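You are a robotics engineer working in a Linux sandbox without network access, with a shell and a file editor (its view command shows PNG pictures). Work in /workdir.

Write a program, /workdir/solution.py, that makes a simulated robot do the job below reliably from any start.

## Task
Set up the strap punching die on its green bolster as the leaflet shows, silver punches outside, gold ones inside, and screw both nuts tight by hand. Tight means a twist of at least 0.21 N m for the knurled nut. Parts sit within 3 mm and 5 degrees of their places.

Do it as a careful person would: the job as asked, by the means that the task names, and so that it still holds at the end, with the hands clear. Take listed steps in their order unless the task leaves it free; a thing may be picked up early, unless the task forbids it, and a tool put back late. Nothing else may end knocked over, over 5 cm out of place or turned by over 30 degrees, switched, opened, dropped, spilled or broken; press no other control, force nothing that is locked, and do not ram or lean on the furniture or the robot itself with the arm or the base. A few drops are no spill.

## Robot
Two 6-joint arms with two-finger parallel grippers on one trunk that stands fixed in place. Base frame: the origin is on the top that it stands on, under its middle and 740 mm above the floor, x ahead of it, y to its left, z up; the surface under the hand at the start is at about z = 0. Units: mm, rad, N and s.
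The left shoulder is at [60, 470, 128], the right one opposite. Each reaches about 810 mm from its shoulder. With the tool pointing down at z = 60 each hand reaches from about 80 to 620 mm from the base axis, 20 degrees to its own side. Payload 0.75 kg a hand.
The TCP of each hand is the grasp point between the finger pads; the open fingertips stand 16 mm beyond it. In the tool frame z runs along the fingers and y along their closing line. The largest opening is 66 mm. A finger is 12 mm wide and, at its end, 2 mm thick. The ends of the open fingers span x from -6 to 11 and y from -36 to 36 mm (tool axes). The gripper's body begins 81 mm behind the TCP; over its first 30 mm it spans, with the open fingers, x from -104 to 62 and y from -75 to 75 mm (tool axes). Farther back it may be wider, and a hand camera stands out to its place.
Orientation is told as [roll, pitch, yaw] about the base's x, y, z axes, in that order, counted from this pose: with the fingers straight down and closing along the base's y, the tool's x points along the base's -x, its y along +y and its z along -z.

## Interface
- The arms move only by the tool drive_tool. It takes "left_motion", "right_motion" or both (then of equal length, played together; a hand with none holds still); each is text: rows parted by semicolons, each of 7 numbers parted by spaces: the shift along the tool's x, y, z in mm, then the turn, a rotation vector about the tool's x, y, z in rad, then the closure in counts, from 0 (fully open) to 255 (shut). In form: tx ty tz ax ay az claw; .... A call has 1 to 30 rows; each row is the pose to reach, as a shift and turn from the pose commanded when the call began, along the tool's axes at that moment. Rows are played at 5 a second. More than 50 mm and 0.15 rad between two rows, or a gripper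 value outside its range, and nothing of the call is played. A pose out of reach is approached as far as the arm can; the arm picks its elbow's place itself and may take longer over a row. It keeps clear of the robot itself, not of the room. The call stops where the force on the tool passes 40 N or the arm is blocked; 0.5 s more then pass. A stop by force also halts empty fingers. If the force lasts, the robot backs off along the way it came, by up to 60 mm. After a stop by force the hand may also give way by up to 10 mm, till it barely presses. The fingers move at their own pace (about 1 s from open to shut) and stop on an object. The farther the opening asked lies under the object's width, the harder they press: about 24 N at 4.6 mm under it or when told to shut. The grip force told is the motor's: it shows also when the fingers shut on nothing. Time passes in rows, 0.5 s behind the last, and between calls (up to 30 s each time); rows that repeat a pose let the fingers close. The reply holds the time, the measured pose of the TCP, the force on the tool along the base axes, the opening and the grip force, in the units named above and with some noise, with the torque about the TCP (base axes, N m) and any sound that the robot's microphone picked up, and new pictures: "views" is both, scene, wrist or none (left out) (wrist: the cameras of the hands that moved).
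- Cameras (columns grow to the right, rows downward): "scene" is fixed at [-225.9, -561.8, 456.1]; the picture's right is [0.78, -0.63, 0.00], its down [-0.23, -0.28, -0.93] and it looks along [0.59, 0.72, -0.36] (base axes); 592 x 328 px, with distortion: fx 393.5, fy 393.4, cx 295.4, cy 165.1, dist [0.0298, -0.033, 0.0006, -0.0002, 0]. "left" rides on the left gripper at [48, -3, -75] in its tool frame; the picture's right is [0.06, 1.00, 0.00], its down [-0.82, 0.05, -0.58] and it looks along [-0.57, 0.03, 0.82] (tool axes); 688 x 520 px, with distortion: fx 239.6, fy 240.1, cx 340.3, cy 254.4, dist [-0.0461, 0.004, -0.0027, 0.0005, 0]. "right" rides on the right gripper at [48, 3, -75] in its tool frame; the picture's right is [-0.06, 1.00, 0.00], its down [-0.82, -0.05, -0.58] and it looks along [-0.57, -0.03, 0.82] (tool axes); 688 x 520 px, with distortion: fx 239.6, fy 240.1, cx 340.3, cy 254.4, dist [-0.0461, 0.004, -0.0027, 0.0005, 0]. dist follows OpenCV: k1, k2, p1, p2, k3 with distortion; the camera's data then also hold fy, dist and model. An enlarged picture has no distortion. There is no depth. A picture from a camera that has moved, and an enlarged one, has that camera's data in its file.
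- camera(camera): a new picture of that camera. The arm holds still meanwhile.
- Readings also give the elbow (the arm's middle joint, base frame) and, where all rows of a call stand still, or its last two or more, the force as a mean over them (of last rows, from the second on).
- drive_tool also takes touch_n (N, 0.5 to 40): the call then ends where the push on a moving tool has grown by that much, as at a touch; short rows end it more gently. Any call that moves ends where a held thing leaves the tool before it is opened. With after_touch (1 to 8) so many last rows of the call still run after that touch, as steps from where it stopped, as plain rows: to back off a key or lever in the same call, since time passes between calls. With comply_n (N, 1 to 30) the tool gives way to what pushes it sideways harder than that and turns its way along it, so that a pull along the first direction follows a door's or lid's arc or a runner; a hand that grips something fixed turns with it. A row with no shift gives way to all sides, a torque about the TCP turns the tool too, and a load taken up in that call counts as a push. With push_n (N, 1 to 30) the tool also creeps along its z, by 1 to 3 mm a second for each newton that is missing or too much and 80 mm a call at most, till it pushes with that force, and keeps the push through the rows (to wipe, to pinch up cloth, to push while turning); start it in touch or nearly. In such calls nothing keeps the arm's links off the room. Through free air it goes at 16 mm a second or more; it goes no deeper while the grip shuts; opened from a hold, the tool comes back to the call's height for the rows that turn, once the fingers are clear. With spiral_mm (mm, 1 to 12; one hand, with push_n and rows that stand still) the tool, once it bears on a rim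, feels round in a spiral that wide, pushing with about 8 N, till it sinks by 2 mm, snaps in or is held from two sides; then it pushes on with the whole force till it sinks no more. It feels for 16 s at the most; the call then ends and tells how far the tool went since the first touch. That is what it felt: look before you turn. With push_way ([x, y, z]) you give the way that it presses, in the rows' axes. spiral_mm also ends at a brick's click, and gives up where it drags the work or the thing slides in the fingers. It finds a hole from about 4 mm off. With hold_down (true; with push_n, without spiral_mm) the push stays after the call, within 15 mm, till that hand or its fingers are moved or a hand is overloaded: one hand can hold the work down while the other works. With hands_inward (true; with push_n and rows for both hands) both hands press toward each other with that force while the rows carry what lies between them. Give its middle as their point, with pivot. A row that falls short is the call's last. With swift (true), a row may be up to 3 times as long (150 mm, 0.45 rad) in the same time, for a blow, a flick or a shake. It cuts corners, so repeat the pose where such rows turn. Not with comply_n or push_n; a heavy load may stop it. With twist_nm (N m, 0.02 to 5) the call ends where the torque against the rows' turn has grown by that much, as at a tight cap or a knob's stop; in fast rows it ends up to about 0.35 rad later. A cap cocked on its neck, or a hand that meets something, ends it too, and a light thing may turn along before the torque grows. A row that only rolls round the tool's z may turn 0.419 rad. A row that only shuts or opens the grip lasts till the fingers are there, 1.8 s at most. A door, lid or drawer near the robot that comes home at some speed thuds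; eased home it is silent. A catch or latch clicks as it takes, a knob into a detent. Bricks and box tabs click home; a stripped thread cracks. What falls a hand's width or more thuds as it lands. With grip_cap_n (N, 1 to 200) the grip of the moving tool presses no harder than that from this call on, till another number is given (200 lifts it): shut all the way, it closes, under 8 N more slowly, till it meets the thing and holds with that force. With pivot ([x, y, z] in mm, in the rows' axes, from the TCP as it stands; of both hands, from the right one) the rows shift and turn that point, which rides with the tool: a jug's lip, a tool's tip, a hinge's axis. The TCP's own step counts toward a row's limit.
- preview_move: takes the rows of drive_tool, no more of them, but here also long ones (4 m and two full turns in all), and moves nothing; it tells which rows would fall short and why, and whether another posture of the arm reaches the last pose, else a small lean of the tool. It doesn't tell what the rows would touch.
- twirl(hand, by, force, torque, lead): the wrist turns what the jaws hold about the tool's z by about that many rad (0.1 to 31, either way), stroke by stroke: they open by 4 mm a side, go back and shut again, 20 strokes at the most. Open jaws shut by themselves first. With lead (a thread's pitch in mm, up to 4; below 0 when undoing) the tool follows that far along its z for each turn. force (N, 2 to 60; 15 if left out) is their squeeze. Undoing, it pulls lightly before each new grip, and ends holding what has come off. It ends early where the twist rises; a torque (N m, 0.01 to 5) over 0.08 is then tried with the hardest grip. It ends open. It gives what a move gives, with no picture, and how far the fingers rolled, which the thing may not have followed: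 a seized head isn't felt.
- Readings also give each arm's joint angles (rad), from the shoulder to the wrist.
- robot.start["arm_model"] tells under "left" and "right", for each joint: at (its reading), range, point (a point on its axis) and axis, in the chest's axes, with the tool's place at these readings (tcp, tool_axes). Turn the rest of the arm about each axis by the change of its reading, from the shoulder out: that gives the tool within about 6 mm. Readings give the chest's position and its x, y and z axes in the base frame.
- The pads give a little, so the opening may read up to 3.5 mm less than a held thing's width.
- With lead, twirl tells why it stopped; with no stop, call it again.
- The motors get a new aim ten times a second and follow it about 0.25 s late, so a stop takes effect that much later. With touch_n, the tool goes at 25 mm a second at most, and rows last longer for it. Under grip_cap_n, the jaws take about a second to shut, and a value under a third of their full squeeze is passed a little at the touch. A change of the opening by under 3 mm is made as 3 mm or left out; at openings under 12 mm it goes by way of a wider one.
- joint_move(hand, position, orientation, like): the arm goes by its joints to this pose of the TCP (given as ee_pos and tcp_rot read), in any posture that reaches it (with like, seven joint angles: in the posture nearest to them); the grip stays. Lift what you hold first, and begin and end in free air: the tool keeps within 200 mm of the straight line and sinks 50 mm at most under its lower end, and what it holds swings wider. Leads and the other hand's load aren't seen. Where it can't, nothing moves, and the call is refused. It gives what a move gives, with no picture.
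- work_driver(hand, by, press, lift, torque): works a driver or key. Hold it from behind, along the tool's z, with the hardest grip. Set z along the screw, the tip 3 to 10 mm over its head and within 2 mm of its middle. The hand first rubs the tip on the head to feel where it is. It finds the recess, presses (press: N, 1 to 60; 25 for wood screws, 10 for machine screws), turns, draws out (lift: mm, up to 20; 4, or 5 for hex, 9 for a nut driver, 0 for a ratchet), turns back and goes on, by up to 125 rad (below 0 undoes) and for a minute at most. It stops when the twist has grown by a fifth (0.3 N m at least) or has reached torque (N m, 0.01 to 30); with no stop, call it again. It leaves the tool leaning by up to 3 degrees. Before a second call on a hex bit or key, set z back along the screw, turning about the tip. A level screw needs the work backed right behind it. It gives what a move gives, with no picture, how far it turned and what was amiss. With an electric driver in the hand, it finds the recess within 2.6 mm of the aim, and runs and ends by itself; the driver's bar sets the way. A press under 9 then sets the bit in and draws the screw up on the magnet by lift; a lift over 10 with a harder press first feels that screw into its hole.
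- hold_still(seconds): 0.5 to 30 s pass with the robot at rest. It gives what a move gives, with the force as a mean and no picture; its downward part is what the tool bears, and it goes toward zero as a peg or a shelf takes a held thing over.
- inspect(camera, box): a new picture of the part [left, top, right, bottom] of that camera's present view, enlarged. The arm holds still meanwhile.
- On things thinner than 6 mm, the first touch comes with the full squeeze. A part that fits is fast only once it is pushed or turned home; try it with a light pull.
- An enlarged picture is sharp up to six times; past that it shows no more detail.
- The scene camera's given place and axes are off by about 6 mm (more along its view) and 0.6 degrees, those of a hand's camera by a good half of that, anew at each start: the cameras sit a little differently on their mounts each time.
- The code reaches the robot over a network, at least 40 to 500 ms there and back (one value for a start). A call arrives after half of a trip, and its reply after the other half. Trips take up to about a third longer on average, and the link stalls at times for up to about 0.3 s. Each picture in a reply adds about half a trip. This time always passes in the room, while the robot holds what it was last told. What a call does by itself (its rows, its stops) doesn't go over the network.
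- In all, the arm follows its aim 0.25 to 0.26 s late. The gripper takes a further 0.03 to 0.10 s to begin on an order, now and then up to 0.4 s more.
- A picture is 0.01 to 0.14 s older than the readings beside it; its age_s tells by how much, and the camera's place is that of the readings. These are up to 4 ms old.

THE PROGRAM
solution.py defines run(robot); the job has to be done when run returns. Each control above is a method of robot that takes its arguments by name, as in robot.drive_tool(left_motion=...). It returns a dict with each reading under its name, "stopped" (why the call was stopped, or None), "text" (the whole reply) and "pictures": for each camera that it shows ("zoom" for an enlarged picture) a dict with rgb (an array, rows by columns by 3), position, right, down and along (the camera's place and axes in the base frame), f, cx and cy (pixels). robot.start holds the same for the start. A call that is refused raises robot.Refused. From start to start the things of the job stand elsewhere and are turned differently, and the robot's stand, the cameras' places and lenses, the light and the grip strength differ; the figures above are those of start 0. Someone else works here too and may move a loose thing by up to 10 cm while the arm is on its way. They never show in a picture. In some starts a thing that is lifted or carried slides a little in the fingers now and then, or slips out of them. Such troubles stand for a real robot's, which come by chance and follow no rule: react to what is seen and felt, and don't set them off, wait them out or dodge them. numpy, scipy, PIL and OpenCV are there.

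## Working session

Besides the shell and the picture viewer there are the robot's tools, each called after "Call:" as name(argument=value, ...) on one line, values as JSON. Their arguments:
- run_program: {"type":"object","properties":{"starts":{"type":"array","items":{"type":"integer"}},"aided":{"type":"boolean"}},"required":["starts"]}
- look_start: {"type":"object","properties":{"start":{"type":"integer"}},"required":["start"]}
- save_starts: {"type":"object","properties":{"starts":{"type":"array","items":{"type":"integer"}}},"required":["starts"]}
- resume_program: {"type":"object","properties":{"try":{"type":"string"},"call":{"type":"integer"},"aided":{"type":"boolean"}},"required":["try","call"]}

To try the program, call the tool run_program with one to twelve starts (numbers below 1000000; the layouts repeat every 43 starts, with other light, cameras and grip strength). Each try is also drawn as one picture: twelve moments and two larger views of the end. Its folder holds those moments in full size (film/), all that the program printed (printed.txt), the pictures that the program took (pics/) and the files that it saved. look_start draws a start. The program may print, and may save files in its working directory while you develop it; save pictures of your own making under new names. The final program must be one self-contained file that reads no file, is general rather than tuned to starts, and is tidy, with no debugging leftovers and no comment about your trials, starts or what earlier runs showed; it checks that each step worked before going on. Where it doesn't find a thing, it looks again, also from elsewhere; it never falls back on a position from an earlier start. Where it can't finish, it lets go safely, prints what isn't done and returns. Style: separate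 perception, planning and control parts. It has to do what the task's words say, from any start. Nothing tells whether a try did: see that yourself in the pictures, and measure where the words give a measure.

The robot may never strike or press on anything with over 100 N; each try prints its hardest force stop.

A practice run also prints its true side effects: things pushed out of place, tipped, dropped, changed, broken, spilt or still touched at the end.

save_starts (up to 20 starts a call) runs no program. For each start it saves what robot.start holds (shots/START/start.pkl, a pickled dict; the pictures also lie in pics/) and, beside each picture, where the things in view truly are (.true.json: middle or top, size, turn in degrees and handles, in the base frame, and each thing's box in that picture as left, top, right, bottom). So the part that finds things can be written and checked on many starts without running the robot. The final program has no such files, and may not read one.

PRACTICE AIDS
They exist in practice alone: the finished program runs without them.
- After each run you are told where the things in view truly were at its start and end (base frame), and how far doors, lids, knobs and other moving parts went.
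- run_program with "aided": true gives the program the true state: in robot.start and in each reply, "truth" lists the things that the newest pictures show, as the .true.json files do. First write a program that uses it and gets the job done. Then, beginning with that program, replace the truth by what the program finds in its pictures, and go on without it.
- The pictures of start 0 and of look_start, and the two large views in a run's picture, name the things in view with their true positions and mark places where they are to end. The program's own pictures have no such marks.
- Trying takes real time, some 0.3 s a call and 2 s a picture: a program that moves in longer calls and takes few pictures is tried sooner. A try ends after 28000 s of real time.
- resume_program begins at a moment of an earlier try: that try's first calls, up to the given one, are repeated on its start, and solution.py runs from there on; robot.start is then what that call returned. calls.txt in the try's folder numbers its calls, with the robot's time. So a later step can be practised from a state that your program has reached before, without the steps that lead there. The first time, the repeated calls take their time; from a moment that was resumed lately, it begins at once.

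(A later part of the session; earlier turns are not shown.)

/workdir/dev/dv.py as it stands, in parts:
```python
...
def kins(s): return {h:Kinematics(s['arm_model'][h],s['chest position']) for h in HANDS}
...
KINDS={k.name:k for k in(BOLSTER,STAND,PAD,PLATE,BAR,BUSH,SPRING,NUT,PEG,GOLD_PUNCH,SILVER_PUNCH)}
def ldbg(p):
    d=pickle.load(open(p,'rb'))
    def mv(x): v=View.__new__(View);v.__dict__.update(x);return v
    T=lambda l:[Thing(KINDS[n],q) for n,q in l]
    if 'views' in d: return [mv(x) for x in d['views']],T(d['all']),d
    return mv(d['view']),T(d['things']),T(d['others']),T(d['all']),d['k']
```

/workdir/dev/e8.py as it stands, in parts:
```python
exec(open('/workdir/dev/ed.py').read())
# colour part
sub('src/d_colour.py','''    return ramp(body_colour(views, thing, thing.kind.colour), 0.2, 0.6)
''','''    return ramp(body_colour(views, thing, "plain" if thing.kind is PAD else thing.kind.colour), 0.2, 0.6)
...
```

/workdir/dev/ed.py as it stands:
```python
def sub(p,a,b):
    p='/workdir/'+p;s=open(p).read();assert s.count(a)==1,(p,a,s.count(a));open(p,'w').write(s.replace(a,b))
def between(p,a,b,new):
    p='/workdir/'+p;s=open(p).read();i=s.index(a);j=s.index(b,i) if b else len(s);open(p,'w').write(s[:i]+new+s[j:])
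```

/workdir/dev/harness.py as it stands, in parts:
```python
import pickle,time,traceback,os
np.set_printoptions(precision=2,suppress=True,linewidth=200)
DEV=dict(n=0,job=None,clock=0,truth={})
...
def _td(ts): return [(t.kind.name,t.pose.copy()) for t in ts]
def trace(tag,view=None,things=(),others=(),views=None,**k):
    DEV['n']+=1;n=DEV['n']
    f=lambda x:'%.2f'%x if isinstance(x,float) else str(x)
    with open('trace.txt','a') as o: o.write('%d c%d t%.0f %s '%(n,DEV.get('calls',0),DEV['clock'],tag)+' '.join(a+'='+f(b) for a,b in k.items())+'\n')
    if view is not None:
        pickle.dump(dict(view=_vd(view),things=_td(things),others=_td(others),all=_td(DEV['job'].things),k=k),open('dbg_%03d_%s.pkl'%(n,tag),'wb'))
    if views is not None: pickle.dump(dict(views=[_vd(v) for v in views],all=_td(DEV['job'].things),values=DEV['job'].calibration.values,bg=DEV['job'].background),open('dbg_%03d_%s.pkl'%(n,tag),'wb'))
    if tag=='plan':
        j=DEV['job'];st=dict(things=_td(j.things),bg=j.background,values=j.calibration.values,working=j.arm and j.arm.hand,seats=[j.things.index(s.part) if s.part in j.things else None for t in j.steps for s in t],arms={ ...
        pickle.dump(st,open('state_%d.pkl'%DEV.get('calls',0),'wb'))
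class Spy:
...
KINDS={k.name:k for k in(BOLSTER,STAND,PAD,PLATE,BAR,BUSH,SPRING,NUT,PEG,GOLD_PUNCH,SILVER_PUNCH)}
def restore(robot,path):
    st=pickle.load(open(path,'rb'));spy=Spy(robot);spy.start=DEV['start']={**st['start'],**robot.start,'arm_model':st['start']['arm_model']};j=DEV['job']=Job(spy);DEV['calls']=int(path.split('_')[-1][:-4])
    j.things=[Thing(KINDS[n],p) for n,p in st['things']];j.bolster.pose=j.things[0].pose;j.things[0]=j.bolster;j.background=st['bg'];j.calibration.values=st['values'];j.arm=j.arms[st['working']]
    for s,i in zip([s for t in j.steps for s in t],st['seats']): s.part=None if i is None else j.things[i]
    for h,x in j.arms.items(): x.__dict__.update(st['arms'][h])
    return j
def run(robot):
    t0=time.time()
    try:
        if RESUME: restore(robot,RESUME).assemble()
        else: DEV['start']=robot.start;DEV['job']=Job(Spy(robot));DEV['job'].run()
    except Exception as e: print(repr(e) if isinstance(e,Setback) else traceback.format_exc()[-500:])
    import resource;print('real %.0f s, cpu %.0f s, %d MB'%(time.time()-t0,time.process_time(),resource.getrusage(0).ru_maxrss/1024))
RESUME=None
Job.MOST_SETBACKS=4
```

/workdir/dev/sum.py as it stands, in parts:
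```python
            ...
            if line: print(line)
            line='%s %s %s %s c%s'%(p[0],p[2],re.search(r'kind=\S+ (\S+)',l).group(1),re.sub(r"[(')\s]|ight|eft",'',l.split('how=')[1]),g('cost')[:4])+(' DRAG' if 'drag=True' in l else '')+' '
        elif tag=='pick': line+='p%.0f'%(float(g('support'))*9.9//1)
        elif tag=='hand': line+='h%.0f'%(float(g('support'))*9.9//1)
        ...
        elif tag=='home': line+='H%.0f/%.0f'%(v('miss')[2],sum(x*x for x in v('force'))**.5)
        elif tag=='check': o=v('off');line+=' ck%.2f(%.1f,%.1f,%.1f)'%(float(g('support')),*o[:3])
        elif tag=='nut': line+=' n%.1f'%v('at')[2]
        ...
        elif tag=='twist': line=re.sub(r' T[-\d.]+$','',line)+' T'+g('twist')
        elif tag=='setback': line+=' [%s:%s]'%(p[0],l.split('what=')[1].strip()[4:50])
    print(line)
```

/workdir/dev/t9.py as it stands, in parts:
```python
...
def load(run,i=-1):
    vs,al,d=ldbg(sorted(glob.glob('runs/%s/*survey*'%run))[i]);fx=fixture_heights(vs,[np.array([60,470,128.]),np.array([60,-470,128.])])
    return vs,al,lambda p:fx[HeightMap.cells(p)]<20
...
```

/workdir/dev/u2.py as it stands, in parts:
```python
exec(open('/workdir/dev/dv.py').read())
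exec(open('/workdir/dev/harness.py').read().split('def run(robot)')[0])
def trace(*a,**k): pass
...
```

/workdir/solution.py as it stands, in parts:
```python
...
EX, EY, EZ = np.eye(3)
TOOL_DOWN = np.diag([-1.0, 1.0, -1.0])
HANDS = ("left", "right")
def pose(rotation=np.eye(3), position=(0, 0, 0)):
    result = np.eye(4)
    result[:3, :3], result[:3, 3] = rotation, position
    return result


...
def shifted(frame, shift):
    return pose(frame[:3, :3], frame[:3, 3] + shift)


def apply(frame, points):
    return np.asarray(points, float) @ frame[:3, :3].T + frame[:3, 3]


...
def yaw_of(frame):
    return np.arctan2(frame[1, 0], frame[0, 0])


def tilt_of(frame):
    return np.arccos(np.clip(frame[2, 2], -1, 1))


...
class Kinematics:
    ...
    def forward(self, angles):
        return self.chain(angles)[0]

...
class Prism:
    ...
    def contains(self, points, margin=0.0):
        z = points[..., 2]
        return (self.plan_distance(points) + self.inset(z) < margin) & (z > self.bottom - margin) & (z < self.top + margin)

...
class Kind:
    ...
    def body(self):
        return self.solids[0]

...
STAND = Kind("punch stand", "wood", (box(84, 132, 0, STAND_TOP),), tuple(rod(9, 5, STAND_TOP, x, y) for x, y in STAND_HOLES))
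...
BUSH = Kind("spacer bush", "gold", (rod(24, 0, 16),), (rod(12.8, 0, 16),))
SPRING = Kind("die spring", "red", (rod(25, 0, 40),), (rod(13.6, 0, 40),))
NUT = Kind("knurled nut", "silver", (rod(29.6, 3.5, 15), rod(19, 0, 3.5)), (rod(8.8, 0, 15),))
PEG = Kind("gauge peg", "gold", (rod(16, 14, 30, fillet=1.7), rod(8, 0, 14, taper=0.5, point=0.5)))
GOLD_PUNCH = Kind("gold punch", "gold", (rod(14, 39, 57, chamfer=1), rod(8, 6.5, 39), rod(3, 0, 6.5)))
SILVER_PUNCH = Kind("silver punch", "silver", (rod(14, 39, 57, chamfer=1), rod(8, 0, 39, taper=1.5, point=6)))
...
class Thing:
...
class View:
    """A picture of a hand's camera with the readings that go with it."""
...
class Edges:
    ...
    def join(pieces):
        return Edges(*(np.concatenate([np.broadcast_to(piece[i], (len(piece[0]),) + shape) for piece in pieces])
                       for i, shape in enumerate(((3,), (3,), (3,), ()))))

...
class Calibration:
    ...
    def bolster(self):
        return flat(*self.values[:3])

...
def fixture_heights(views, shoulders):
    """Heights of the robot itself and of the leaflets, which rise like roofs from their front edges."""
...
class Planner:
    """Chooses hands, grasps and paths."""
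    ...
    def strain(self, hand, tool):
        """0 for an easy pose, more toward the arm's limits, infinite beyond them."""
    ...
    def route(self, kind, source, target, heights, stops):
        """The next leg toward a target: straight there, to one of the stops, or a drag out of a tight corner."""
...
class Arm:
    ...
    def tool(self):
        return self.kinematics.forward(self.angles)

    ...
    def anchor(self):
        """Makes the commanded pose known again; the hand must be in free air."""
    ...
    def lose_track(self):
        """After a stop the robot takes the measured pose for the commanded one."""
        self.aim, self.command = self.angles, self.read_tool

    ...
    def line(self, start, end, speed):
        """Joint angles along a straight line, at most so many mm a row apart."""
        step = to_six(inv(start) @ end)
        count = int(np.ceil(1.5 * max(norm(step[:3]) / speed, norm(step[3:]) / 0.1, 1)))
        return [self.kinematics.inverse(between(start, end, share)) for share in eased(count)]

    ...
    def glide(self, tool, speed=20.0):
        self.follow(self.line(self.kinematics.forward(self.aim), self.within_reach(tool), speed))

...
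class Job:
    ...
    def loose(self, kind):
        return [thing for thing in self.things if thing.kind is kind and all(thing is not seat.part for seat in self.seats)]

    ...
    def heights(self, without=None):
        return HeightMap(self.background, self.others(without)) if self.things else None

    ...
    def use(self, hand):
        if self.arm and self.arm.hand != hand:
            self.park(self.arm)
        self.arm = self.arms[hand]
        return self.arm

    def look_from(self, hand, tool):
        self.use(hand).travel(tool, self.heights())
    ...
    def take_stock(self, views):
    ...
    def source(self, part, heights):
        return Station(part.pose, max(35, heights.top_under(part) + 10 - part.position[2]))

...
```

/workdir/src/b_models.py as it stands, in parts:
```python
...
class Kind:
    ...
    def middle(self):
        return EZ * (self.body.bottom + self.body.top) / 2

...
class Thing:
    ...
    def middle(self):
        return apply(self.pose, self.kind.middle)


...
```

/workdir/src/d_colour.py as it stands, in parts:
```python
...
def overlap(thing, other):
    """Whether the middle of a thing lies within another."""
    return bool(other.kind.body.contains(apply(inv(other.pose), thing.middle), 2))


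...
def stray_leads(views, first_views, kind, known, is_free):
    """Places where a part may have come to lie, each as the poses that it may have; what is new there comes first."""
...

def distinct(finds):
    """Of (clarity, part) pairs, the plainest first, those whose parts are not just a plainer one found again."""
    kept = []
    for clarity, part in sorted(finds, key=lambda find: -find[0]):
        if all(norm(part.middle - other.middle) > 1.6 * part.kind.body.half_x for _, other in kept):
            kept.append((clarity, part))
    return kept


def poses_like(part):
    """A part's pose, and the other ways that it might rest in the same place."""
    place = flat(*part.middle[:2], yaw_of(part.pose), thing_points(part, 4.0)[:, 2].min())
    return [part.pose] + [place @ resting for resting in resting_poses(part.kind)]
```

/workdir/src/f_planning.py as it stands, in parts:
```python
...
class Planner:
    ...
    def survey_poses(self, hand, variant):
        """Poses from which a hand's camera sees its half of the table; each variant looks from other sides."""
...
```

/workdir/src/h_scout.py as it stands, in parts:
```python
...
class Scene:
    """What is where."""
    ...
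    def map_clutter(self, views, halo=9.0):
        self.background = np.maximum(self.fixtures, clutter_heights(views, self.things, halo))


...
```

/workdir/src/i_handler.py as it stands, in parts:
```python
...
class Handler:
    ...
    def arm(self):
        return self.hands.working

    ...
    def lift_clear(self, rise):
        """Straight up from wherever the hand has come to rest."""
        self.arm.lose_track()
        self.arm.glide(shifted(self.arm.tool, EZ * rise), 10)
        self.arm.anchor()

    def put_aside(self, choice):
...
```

```bash
cd /workdir && python3 - <<'E'
exec(open('/workdir/dev/ed.py').read())
sub('src/i_handler.py','''        """Straight up from wherever the hand has come to rest."""
        self.arm.lose_track()
        self.arm.glide(shifted(self.arm.tool, EZ * rise), 10)
        self.arm.anchor()
''','''        arm = self.arm
        arm.glide(shifted(arm.kinematics.forward(arm.aim), EZ * rise), 10)
        arm.anchor()
''')
sub('src/d_colour.py','apply(inv(other.pose), thing.middle), 2))','apply(inv(other.pose), thing.middle), 0.5))')
between('src/d_colour.py','def distinct','def poses_like','''def distinct(finds):
    """Of (clarity, part) pairs, the plainest first, those whose parts are not just a plainer one found again."""
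    kept = []
    for clarity, part in sorted(finds, key=lambda find: -find[0]):
        axis = apply(part.pose, np.linspace(0, EZ * part.kind.body.top, 12))
        if not any(solid.contains(apply(inv(other.pose), axis), 1).any() for _, other in kept for solid in other.kind.solids):
            kept.append((clarity, part))
    return kept


''')
s=open('dev/harness.py').read()
s=s.replace("DEV['job'].things","DEV['job'].scene.things").replace("DEV['job'].calibration","DEV['job'].scout.calibration").replace("DEV['job'].background","DEV['job'].scene.background")
i=s.index("        j=DEV['job'];st=");j=s.index("        pickle.dump(st")
s=s[:i]+"""        j=DEV['job'];sc=j.scene;st=dict(things=_td(sc.things),bg=sc.background,fx=sc.fixtures,values=j.scout.calibration.values,working=j.hands.working.hand,seats=[sc.things.index(s.part) if s.part in sc.things else None for s in sc.seats],arms={h:{a:getattr(x,a) for a in('claw','tint','bias','command','aim')} for h,x in j.hands.arms.items()},start={a:b for a,b in DEV['start'].items() if a!='pictures'})
"""+s[j:]
s=s.replace("pickle.dump(st,open('state_%d.pkl'%DEV.get('calls',0),'wb'))","open('state_%d.pkl'%DEV.get('calls',0),'wb').write(zlib.compress(pickle.dumps(st),1))").replace('import pickle,','import zlib,glob,pickle,')
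i=s.index("def restore");j=s.index("def run(robot)")
s=s[:i]+'''def _mv(x): v=View.__new__(View);v.__dict__.update(x);return v
def restore(robot,path,first=None):
    st=pickle.loads(zlib.decompress(open(path,'rb').read()));spy=Spy(robot);spy.start=DEV['start']={**st['start'],**robot.start,'arm_model':st['start']['arm_model']};j=DEV['job']=Job(spy);DEV['calls']=int(path.split('_')[-1][:-4]);sc=j.scene
    sc.things=[Thing(KINDS[n],p) for n,p in st['things']];sc.bolster.pose=sc.things[0].pose;sc.things[0]=sc.bolster;sc.background=st['bg'];sc.fixtures=st['fx'];j.scout.calibration.values=st['values'];j.hands.working=j.hands.arms[st['working']]
    for s,i in zip(sc.seats,st['seats']): s.part=None if i is None else sc.things[i]
    for h,x in j.hands.arms.items(): x.__dict__.update(st['arms'][h])
    j.scout.first_views=[_mv(x) for x in pickle.load(open(sorted(glob.glob((first or os.path.dirname(path))+'/dbg_*_survey.pkl'))[0],'rb'))['views']]
    return j
'''+s[j:]
s=s.replace("Job.MOST_SETBACKS=4","Job.MOST_SETBACKS=5")
open('dev/harness.py','w').write(s)
s=open('dev/sum.py').read()
s=s.replace("""line+='p%.0f'%(float(g('support'))*9.9//1)""","""line+='p%.0f'%(float(g('clarity'))*9.9//1)""").replace("""(float(g('support')),*o[:3])""","""(float(g('clarity')),*o[:3])""")
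s=s.replace("""        elif tag=='setback'""","""        elif tag=='exam':
            e=' X%s@%s/%s'%(g('clarity'),g('at') if 'at=None' in l else ','.join('%.0f'%x for x in v('at')),g('tilt')[:3])
            if not line.endswith(e): line+=e
        elif tag=='survey': line+=' S'
        elif tag=='setback'""").replace("+(' DRAG' if 'drag=True' in l else '')+' '","+(' DRAG' if 'drag=True' in l else '')+(' tilt'+g('tilts') if 'tilts=[' in l and max(v('tilts'))>20 else '')+' '")
open('dev/sum.py','w').write(s)
E
python3 dev/build.py dev/harness.py && python3 -c "
import solution" && python3 -m pyflakes solution.py 2>/dev/null | head; du -sh runs; df -h /workdir | tail -1
cat > dev/t15.py <<'E'
exec(open('/workdir/dev/dv.py').read())
# offline planner test on the dropped parts of run 016
s=pickle.load(open(glob.glob('shots/*/start.pkl')[0],'rb'));K=kins(s);P=Planner(K)
print([[np.isfinite(P.strain(h,t)) and int(np.degrees(yaw_of(t@pose(TOOL_DOWN)))) for t in P.survey_poses(h,v)] for h in HANDS for v in range(3)])
for d in sorted(glob.glob('runs/016_start*')):
    fs=sorted(glob.glob(d+'/dbg_*_survey.pkl'));v0,_,d0=ldbg(fs[0]);vs,al,dd=ldbg(fs[-1])
    sc=Scene();sc.bolster.pose=al[0].pose;sc.fixtures=fixture_heights(v0,[k.shoulder for k in K.values()]);sc.take_stock(vs)
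    print(d,[t.kind.name for t in sc.things])
    for kind in (SILVER_PUNCH,PEG,GOLD_PUNCH,SPRING,BUSH,NUT):
        n=2-len(sc.loose(kind))
        if n<=0: continue
        t0=time.time();L=stray_leads(vs,v0,kind,sc.things,sc.is_free);t1=time.time()
        for g in L[:n]:
            part=Thing(kind,g[0]);sc.things.append(part);sc.map_clutter(vs);seat=[s for s in sc.seats if s.kind is kind][0];out=[];t2=time.time()
            for i in range(4):
                leg=P.route(kind,sc.source(part),seat,sc.loose(STAND),sc.heights(part))
                if leg.take is None: out.append('none');break
                out.append('%s c%.1f lean %d>%d to %s tilt %d%s'%(leg.take.hand[0],leg.cost,np.degrees(np.arccos(-leg.take.tool[2,2])),np.degrees(np.arccos(-leg.leave.tool[2,2])),leg.end.pose[:3,3].round(),np.degrees(tilt_of(leg.end.pose)),' seat' if leg.end.seat else ''))
                if leg.end.seat is seat: break
                part.pose=leg.end.pose
            part.pose=g[0]
            print('  ',kind.name,len(L),part.middle.round(),int(np.degrees(tilt_of(g[0]))),'%.0fs %.0fs'%(t1-t0,time.time()-t2),' | '.join(out))
E
timeout 570 python3 dev/t15.py 2>&1 | tail -40
```

```text
4.8G	runs
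/dev/vda        252G  7.2G   74G   9% /
[[0, 0, 0, 0, 0, 0], [-34, -34, -34, -34, -34, -34], [31, 31, 31, 31, 31, 31], [0, 0, 0, 0, 0, 0], [34, 34, 34, 34, 34, 34], [-31, -31, -31, -31, -31, -31]]
runs/016_start2 ['bolster', 'punch stand', 'silver punch', 'gauge peg', 'gold punch', 'gauge peg', 'gold punch', 'silver punch', 'guide plate', 'cutting pad', 'striker bar', 'die spring', 'die spring', 'spacer bush', 'knurled nut']
   spacer bush 1 [357. 414.  12.] 90 6s 1s l c4.6 lean 0>0 to [285. 247.  12.] tilt 90 | l c0.4 lean 35>54 to [ 135. -165.    0.] tilt 0 | l c2.8 lean 24>24 to [315. 130.  22.] tilt 0 seat
   knurled nut 16 [ 291. -258.    9.] 0 20s 1s r c11.7 lean 24>24 to [170. -30.   0.] tilt 0 | l c0.4 lean 0>0 to [315. 130. 100.] tilt 0 seat
runs/016_start6 ['bolster', 'punch stand', 'silver punch', 'gold punch', 'gauge peg', 'gold punch', 'silver punch', 'guide plate', 'cutting pad', 'striker bar', 'die spring', 'die spring', 'spacer bush', 'knurled nut', 'knurled nut']
   gauge peg 3 [214. -20.  22.] 0 9s 0s r c0.2 lean 0>0 to [359. -71.   8.] tilt 0 seat
   spacer bush 2 [213. -18.  12.] 90 5s 1s r c1.7 lean 35>54 to [ 90. 120.   0.] tilt 0 | l c1.2 lean 11>11 to [317. -23.  22.] tilt 0 seat
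runs/016_start8 ['bolster', 'punch stand', 'silver punch', 'gauge peg', 'gauge peg', 'gold punch', 'guide plate', 'cutting pad', 'striker bar', 'die spring', 'die spring', 'spacer bush', 'knurled nut', 'knurled nut']
   silver punch 19 [ 306. -260.   48.] 0 24s 0s r c0.5 lean 0>0 to [316. -66.  30.] tilt 0 seat
   gold punch 5 [ 217. -176.    8.] 84 28s 0s l c0.8 lean 39>45 to [316. -98.  30.] tilt 0 seat
   spacer bush 2 [183. -54.  12.] 90 6s 2s r c4.9 lean 0>0 to [156.  54.  12.] tilt 90 | l c0.5 lean 35>54 to [  90. -105.    0.] tilt 0 | r c0.7 lean 0>0 to [317. -26.  22.] tilt 0 seat
runs/016_start9 ['bolster', 'punch stand', 'gauge peg', 'gold punch', 'guide plate', 'cutting pad', 'striker bar', 'die spring', 'die spring', 'spacer bush', 'spacer bush', 'knurled nut', 'knurled nut']
   silver punch 21 [ 275. -264.   48.] 0 32s 0s r c0.5 lean 0>0 to [317. -65.  30.] tilt 0 seat
   silver punch 21 [ 295. -410.   52.] 84 32s 0s r c5.1 lean 48>35 to [317. -65.  30.] tilt 0 seat
   gauge peg 3 [ 253. -412.   52.] 90 13s 2s r c10.0 lean 36>36 to [106. -89.   8.] tilt 90 | r c0.3 lean 35>54 to [ 313. -352.   30.] tilt 0 seat | r c0.2 lean 0>0 to [359. -74.   8.] tilt 0 seat
   gold punch 5 [  99. -213.    8.] 84 22s 2s r c6.6 lean 5>5 to [ 386. -371.    3.] tilt 84 | r c0.3 lean 39>45 to [317. -97.  30.] tilt 0 seat
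```

Call:
run_program(starts=[0,7,2,6,8,9])

```text
start 0: the program ran to its end; ended at 1316 s after 675 calls; force stops 0; side effects: none; picture: runs/017_start0/film.png
truly, at the start (base frame, mm): cutting pad middle [279.0, 254.0, 6.0], turned -6.0 degrees; guide plate middle [452.0, 91.0, 6.0], turned -90.0 degrees; striker bar middle [157.0, -14.0, 5.0], turned 83.0 degrees; wide hole punch middle [425.0, -124.0, 34.0], turned -74.0 degrees; fine hole punch middle [438.0, -166.0, 34.0], turned -74.0 degrees; fine hole punch middle [377.0, -138.0, 34.0], turned -74.0 degrees; wide hole punch middle [402.0, -223.0, 34.0], turned -74.0 degrees; gauge peg middle [390.0, -180.0, 45.0], turned -74.0 degrees; spacer bush middle [171.0, 392.0, 8.0], turned 171.0 degrees; die spring middle [387.0, 191.0, 20.0], turned 164.0 degrees; gauge peg middle [450.0, -209.0, 45.0], turned -74.0 degrees; spacer bush middle [417.0, 315.0, 8.0], turned 66.0 degrees; die spring middle [396.0, 48.0, 20.0], turned -104.0 degrees; knurled nut middle [293.0, -239.0, 8.0], turned -160.0 degrees; knurled nut middle [181.0, -176.0, 8.0], turned 2.0 degrees; punch stand middle [414.0, -173.0, 22.0], turned -74.0 degrees
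truly, at the end (base frame, mm): cutting pad middle [314.0, 90.0, 24.0], turned -90.0 degrees; guide plate middle [315.0, 90.0, 44.0], turned -90.0 degrees; striker bar middle [315.0, 90.0, 95.0], turned 90.0 degrees; wide hole punch middle [315.0, 138.0, 59.0], turned -45.0 degrees; fine hole punch middle [315.0, 74.0, 59.0], turned -88.0 degrees; fine hole punch middle [315.0, 106.0, 59.0], turned -30.0 degrees; wide hole punch middle [315.0, 42.0, 59.0], turned -15.0 degrees; gauge peg middle [357.0, 50.0, 23.0], turned -120.0 degrees; spacer bush middle [315.0, 2.0, 30.0], turned 23.0 degrees; die spring middle [315.0, 178.0, 70.0], turned 81.0 degrees; gauge peg middle [357.0, 130.0, 23.0], turned -164.0 degrees; die spring middle [315.0, 2.0, 70.0], turned 171.0 degrees; knurled nut middle [315.0, 2.0, 107.0], turned -177.0 degrees; knurled nut middle [315.0, 178.0, 107.0], turned 38.0 degrees; slotted loop middle [260.0, -440.0, 24.0], turned 0.0 degrees; slotted loop middle [260.0, -380.0, 24.0], turned 1.0 degrees
The die is set up and both nuts are tight.
real 2440 s, cpu 72 s, 322 MB

start 7: the program ran to its end; ended at 1543 s after 710 calls; force stops 0; side effects: none; picture: runs/017_start7/film.png
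truly, at the start (base frame, mm): cutting pad middle [169.0, 20.0, 6.0], turned -93.0 degrees; guide plate middle [450.0, 270.0, 6.0], turned 94.0 degrees; striker bar middle [445.0, -129.0, 5.0], turned -91.0 degrees; wide hole punch middle [354.0, -203.0, 34.0], turned -83.0 degrees; fine hole punch middle [359.0, -247.0, 34.0], turned -83.0 degrees; fine hole punch middle [304.0, -209.0, 34.0], turned -83.0 degrees; wide hole punch middle [314.0, -296.0, 34.0], turned -83.0 degrees; gauge peg middle [309.0, -253.0, 45.0], turned -83.0 degrees; spacer bush middle [402.0, 90.0, 8.0], turned 99.0 degrees; die spring middle [242.0, 344.0, 20.0], turned 52.0 degrees; gauge peg middle [364.0, -291.0, 45.0], turned -83.0 degrees; spacer bush middle [234.0, 136.0, 8.0], turned -56.0 degrees; die spring middle [80.0, 202.0, 20.0], turned -6.0 degrees; knurled nut middle [217.0, -181.0, 8.0], turned -33.0 degrees; knurled nut middle [270.0, -357.0, 8.0], turned 3.0 degrees; punch stand middle [334.0, -250.0, 22.0], turned -83.0 degrees
truly, at the end (base frame, mm): cutting pad middle [315.0, -9.0, 24.0], turned -90.0 degrees; guide plate middle [315.0, -10.0, 44.0], turned 90.0 degrees; striker bar middle [315.0, -10.0, 95.0], turned -90.0 degrees; wide hole punch middle [316.0, -58.0, 59.0], turned -33.0 degrees; fine hole punch middle [316.0, -26.0, 59.0], turned -89.0 degrees; fine hole punch middle [316.0, 6.0, 59.0], turned -53.0 degrees; wide hole punch middle [316.0, 39.0, 59.0], turned -46.0 degrees; gauge peg middle [357.0, 30.0, 23.0], turned -150.0 degrees; die spring middle [316.0, 78.0, 70.0], turned 20.0 degrees; gauge peg middle [357.0, -50.0, 23.0], turned -120.0 degrees; spacer bush middle [315.0, -98.0, 30.0], turned -99.0 degrees; die spring middle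 [315.0, -99.0, 70.0], turned 55.0 degrees; knurled nut middle [315.0, 78.0, 107.0], turned -83.0 degrees; knurled nut middle [315.0, -98.0, 107.0], turned -34.0 degrees; slotted loop middle [260.0, -420.0, 24.0], turned -1.0 degrees; slotted loop middle [260.0, -480.0, 24.0], turned 1.0 degrees
Setback: the cutting pad is not where it was
The die is set up and both nuts are tight.
real 2657 s, cpu 80 s, 401 MB

start 2: the program ran to its end; ended at 1584 s after 775 calls; force stops 0; side effects: none; picture: runs/017_start2/film.png
truly, at the start (base frame, mm): cutting pad middle [119.0, 119.0, 6.0], turned 106.0 degrees; guide plate middle [432.0, 261.0, 6.0], turned 97.0 degrees; striker bar middle [437.0, -124.0, 5.0], turned -82.0 degrees; wide hole punch middle [329.0, -141.0, 34.0], turned -98.0 degrees; fine hole punch middle [323.0, -184.0, 34.0], turned -98.0 degrees; fine hole punch middle [280.0, -134.0, 34.0], turned -98.0 degrees; wide hole punch middle [267.0, -221.0, 34.0], turned -98.0 degrees; gauge peg middle [274.0, -177.0, 45.0], turned -98.0 degrees; spacer bush middle [207.0, 38.0, 8.0], turned -163.0 degrees; die spring middle [239.0, 83.0, 20.0], turned 87.0 degrees; gauge peg middle [317.0, -228.0, 45.0], turned -98.0 degrees; spacer bush middle [400.0, 412.0, 8.0], turned -150.0 degrees; die spring middle [433.0, 32.0, 20.0], turned -59.0 degrees; knurled nut middle [47.0, -96.0, 8.0], turned -19.0 degrees; knurled nut middle [294.0, -307.0, 8.0], turned 28.0 degrees; punch stand middle [298.0, -181.0, 22.0], turned -98.0 degrees
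truly, at the end (base frame, mm): cutting pad middle [315.0, 40.0, 24.0], turned 90.0 degrees; guide plate middle [315.0, 40.0, 44.0], turned 90.0 degrees; striker bar middle [315.0, 39.0, 95.0], turned -90.0 degrees; wide hole punch middle [315.0, 89.0, 59.0], turned -59.0 degrees; fine hole punch middle [315.0, 24.0, 59.0], turned -85.0 degrees; fine hole punch middle [315.0, 56.0, 59.0], turned -60.0 degrees; wide hole punch middle [315.0, -8.0, 59.0], turned -75.0 degrees; gauge peg middle [357.0, 80.0, 23.0], turned 149.0 degrees; spacer bush middle [315.0, -48.0, 30.0], turned -120.0 degrees; die spring middle [315.0, 127.0, 70.0], turned 99.0 degrees; gauge peg middle [357.0, 0.0, 23.0], turned 60.0 degrees; die spring middle [315.0, -48.0, 70.0], turned -99.0 degrees; knurled nut middle [315.0, 128.0, 107.0], turned -59.0 degrees; knurled nut middle [315.0, -48.0, 107.0], turned -22.0 degrees; slotted loop middle [260.0, -430.0, 24.0], turned 1.0 degrees; slotted loop middle [260.0, -490.0, 24.0], turned 0.0 degrees
Setback: the die spring is not where it was
The die is set up and both nuts are tight.
real 2785 s, cpu 80 s, 403 MB

start 6: the program ran to its end; ended at 1971 s after 1122 calls; force stops 0; side effects: none; picture: runs/017_start6/film.png
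truly, at the start (base frame, mm): cutting pad middle [372.0, 215.0, 6.0], turned 60.0 degrees; guide plate middle [427.0, -42.0, 6.0], turned -89.0 degrees; striker bar middle [151.0, -256.0, 5.0], turned 96.0 degrees; wide hole punch middle [364.0, -280.0, 34.0], turned -50.0 degrees; fine hole punch middle [392.0, -314.0, 34.0], turned -50.0 degrees; fine hole punch middle [326.0, -312.0, 34.0], turned -50.0 degrees; wide hole punch middle [382.0, -380.0, 34.0], turned -50.0 degrees; gauge peg middle [354.0, -346.0, 45.0], turned -50.0 degrees; spacer bush middle [252.0, -46.0, 8.0], turned -105.0 degrees; die spring middle [311.0, 45.0, 20.0], turned -164.0 degrees; gauge peg middle [420.0, -348.0, 45.0], turned -50.0 degrees; spacer bush middle [256.0, 46.0, 8.0], turned -23.0 degrees; die spring middle [461.0, 183.0, 20.0], turned 145.0 degrees; knurled nut middle [231.0, -218.0, 8.0], turned -12.0 degrees; knurled nut middle [257.0, -360.0, 8.0], turned -85.0 degrees; punch stand middle [373.0, -330.0, 22.0], turned -50.0 degrees
truly, at the end (base frame, mm): cutting pad middle [314.0, -111.0, 24.0], turned 90.0 degrees; guide plate middle [315.0, -110.0, 44.0], turned -90.0 degrees; striker bar middle [315.0, -111.0, 95.0], turned 90.0 degrees; wide hole punch middle [315.0, -158.0, 59.0], turned 14.0 degrees; fine hole punch middle [315.0, -126.0, 59.0], turned 55.0 degrees; fine hole punch middle [315.0, -93.0, 59.0], turned -17.0 degrees; wide hole punch middle [315.0, -61.0, 59.0], turned 16.0 degrees; spacer bush middle [315.0, -22.0, 30.0], turned 160.0 degrees; die spring middle [315.0, -199.0, 70.0], turned -39.0 degrees; gauge peg middle [357.0, -150.0, 23.0], turned -30.0 degrees; spacer bush middle [315.0, -199.0, 30.0], turned -79.0 degrees;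 die spring middle [316.0, -22.0, 70.0], turned 132.0 degrees; knurled nut middle [315.0, -22.0, 107.0], turned 20.0 degrees; knurled nut middle [315.0, -198.0, 107.0], turned -67.0 degrees; slotted loop middle [260.0, -520.0, 24.0], turned -1.0 degrees; slotted loop middle [350.0, -520.0, 24.0], turned 1.0 degrees
Setback: the right arm did not arrive: stopped in row 8 (right hand): the held thing left the tool; the commanded pose is now the measured one
Setback: the knurled nut has not stayed on its stud
Setback: the knurled nut does not show in its place
The die is set up and both nuts are tight.
real 3795 s, cpu 108 s, 407 MB

start 8: the program ran to its end; ended at 1527 s after 804 calls; force stops 0; side effects: none; picture: runs/017_start8/film.png
truly, at the start (base frame, mm): cutting pad middle [175.0, 192.0, 6.0], turned -171.0 degrees; guide plate middle [429.0, 160.0, 6.0], turned -118.0 degrees; striker bar middle [462.0, -333.0, 5.0], turned 95.0 degrees; wide hole punch middle [377.0, -331.0, 34.0], turned -109.0 degrees; fine hole punch middle [362.0, -373.0, 34.0], turned -109.0 degrees; fine hole punch middle [330.0, -315.0, 34.0], turned -109.0 degrees; wide hole punch middle [300.0, -398.0, 34.0], turned -109.0 degrees; gauge peg middle [315.0, -356.0, 45.0], turned -109.0 degrees; spacer bush middle [197.0, 8.0, 8.0], turned 102.0 degrees; die spring middle [387.0, -146.0, 20.0], turned -161.0 degrees; gauge peg middle [348.0, -414.0, 45.0], turned -109.0 degrees; spacer bush middle [174.0, -141.0, 8.0], turned -88.0 degrees; die spring middle [253.0, 47.0, 20.0], turned 129.0 degrees; knurled nut middle [141.0, -223.0, 8.0], turned 147.0 degrees; knurled nut middle [206.0, -415.0, 8.0], turned 63.0 degrees; punch stand middle [339.0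, -365.0, 22.0], turned -109.0 degrees
truly, at the end (base frame, mm): cutting pad middle [315.0, -111.0, 24.0], turned 90.0 degrees; guide plate middle [315.0, -111.0, 44.0], turned -90.0 degrees; striker bar middle [315.0, -110.0, 95.0], turned 90.0 degrees; wide hole punch middle [314.0, -159.0, 59.0], turned -60.0 degrees; fine hole punch middle [315.0, -126.0, 59.0], turned -57.0 degrees; fine hole punch middle [315.0, -95.0, 59.0], turned -75.0 degrees; wide hole punch middle [315.0, -63.0, 59.0], turned -30.0 degrees; gauge peg middle [357.0, -70.0, 23.0], turned 31.0 degrees; die spring middle [314.0, -199.0, 70.0], turned 83.0 degrees; gauge peg middle [357.0, -150.0, 23.0], turned 73.0 degrees; spacer bush middle [315.0, -198.0, 30.0], turned -156.0 degrees; die spring middle [315.0, -21.0, 70.0], turned 114.0 degrees; knurled nut middle [315.0, -22.0, 107.0], turned 142.0 degrees; knurled nut middle [315.0, -198.0, 107.0], turned 102.0 degrees; slotted loop middle [260.0, -520.0, 24.0], turned -1.0 degrees; punch stand middle [339.0, -364.0, 22.0], turned -109.0 degrees
Setback: the right arm did not arrive: stopped in row 6 (right hand): the held thing left the tool; the commanded pose is now the measured one
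Setback: the knurled nut has not stayed on its stud
The die is set up and both nuts are tight.
real 2572 s, cpu 89 s, 409 MB

start 9: the program ran to its end; ended at 2000 s after 1060 calls; force stops 0; side effects: none; picture: runs/017_start9/film.png
truly, at the start (base frame, mm): cutting pad middle [202.0, -137.0, 6.0], turned 87.0 degrees; guide plate middle [389.0, 65.0, 6.0], turned 156.0 degrees; striker bar middle [413.0, -198.0, 5.0], turned -113.0 degrees; wide hole punch middle [315.0, -348.0, 34.0], turned -101.0 degrees; fine hole punch middle [307.0, -391.0, 34.0], turned -101.0 degrees; fine hole punch middle [266.0, -338.0, 34.0], turned -101.0 degrees; wide hole punch middle [250.0, -425.0, 34.0], turned -101.0 degrees; gauge peg middle [258.0, -382.0, 45.0], turned -101.0 degrees; spacer bush middle [453.0, -34.0, 8.0], turned 119.0 degrees; die spring middle [408.0, 165.0, 20.0], turned -48.0 degrees; gauge peg middle [299.0, -434.0, 45.0], turned -101.0 degrees; spacer bush middle [309.0, 177.0, 8.0], turned -108.0 degrees; die spring middle [217.0, 192.0, 20.0], turned -124.0 degrees; punch stand middle [282.0, -386.0, 22.0], turned -101.0 degrees; slotted loop middle [260.0, -520.0, 24.0], turned -1.0 degrees; slotted loop middle [350.0, -520.0, 24.0], turned 1.0 degrees
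truly, at the end (base frame, mm): cutting pad middle [316.0, -110.0, 24.0], turned 90.0 degrees; guide plate middle [315.0, -110.0, 44.0], turned 90.0 degrees; striker bar middle [315.0, -110.0, 95.0], turned -90.0 degrees; wide hole punch middle [315.0, -159.0, 59.0], turned -31.0 degrees; fine hole punch middle [315.0, -94.0, 59.0], turned -59.0 degrees; fine hole punch middle [315.0, -127.0, 59.0], turned -75.0 degrees; wide hole punch middle [315.0, -62.0, 59.0], turned -45.0 degrees; spacer bush middle [315.0, -198.0, 30.0], turned 146.0 degrees; die spring middle [314.0, -198.0, 70.0], turned -99.0 degrees; gauge peg middle [357.0, -150.0, 23.0], turned -149.0 degrees; spacer bush middle [315.0, -22.0, 30.0], turned -68.0 degrees; die spring middle [315.0, -23.0, 70.0], turned -143.0 degrees; knurled nut middle [315.0, -198.0, 107.0], turned -35.0 degrees; knurled nut middle [315.0, -22.0, 107.0], turned -58.0 degrees; punch stand middle [282.0, -386.0, 22.0], turned -100.0 degrees; slotted loop middle [260.0, -520.0, 24.0], turned -1.0 degrees
Setback: the cutting pad would not go into place
Setback: no silver punch was found
Setback: the silver punch cannot be reached
Setback: the left arm did not arrive: stopped in row 15 (left hand): the arm was blocked (hand on something outside); the commanded pose is now the measured one
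The die is set up and both nuts are tight.
real 3580 s, cpu 186 s, 413 MB
```

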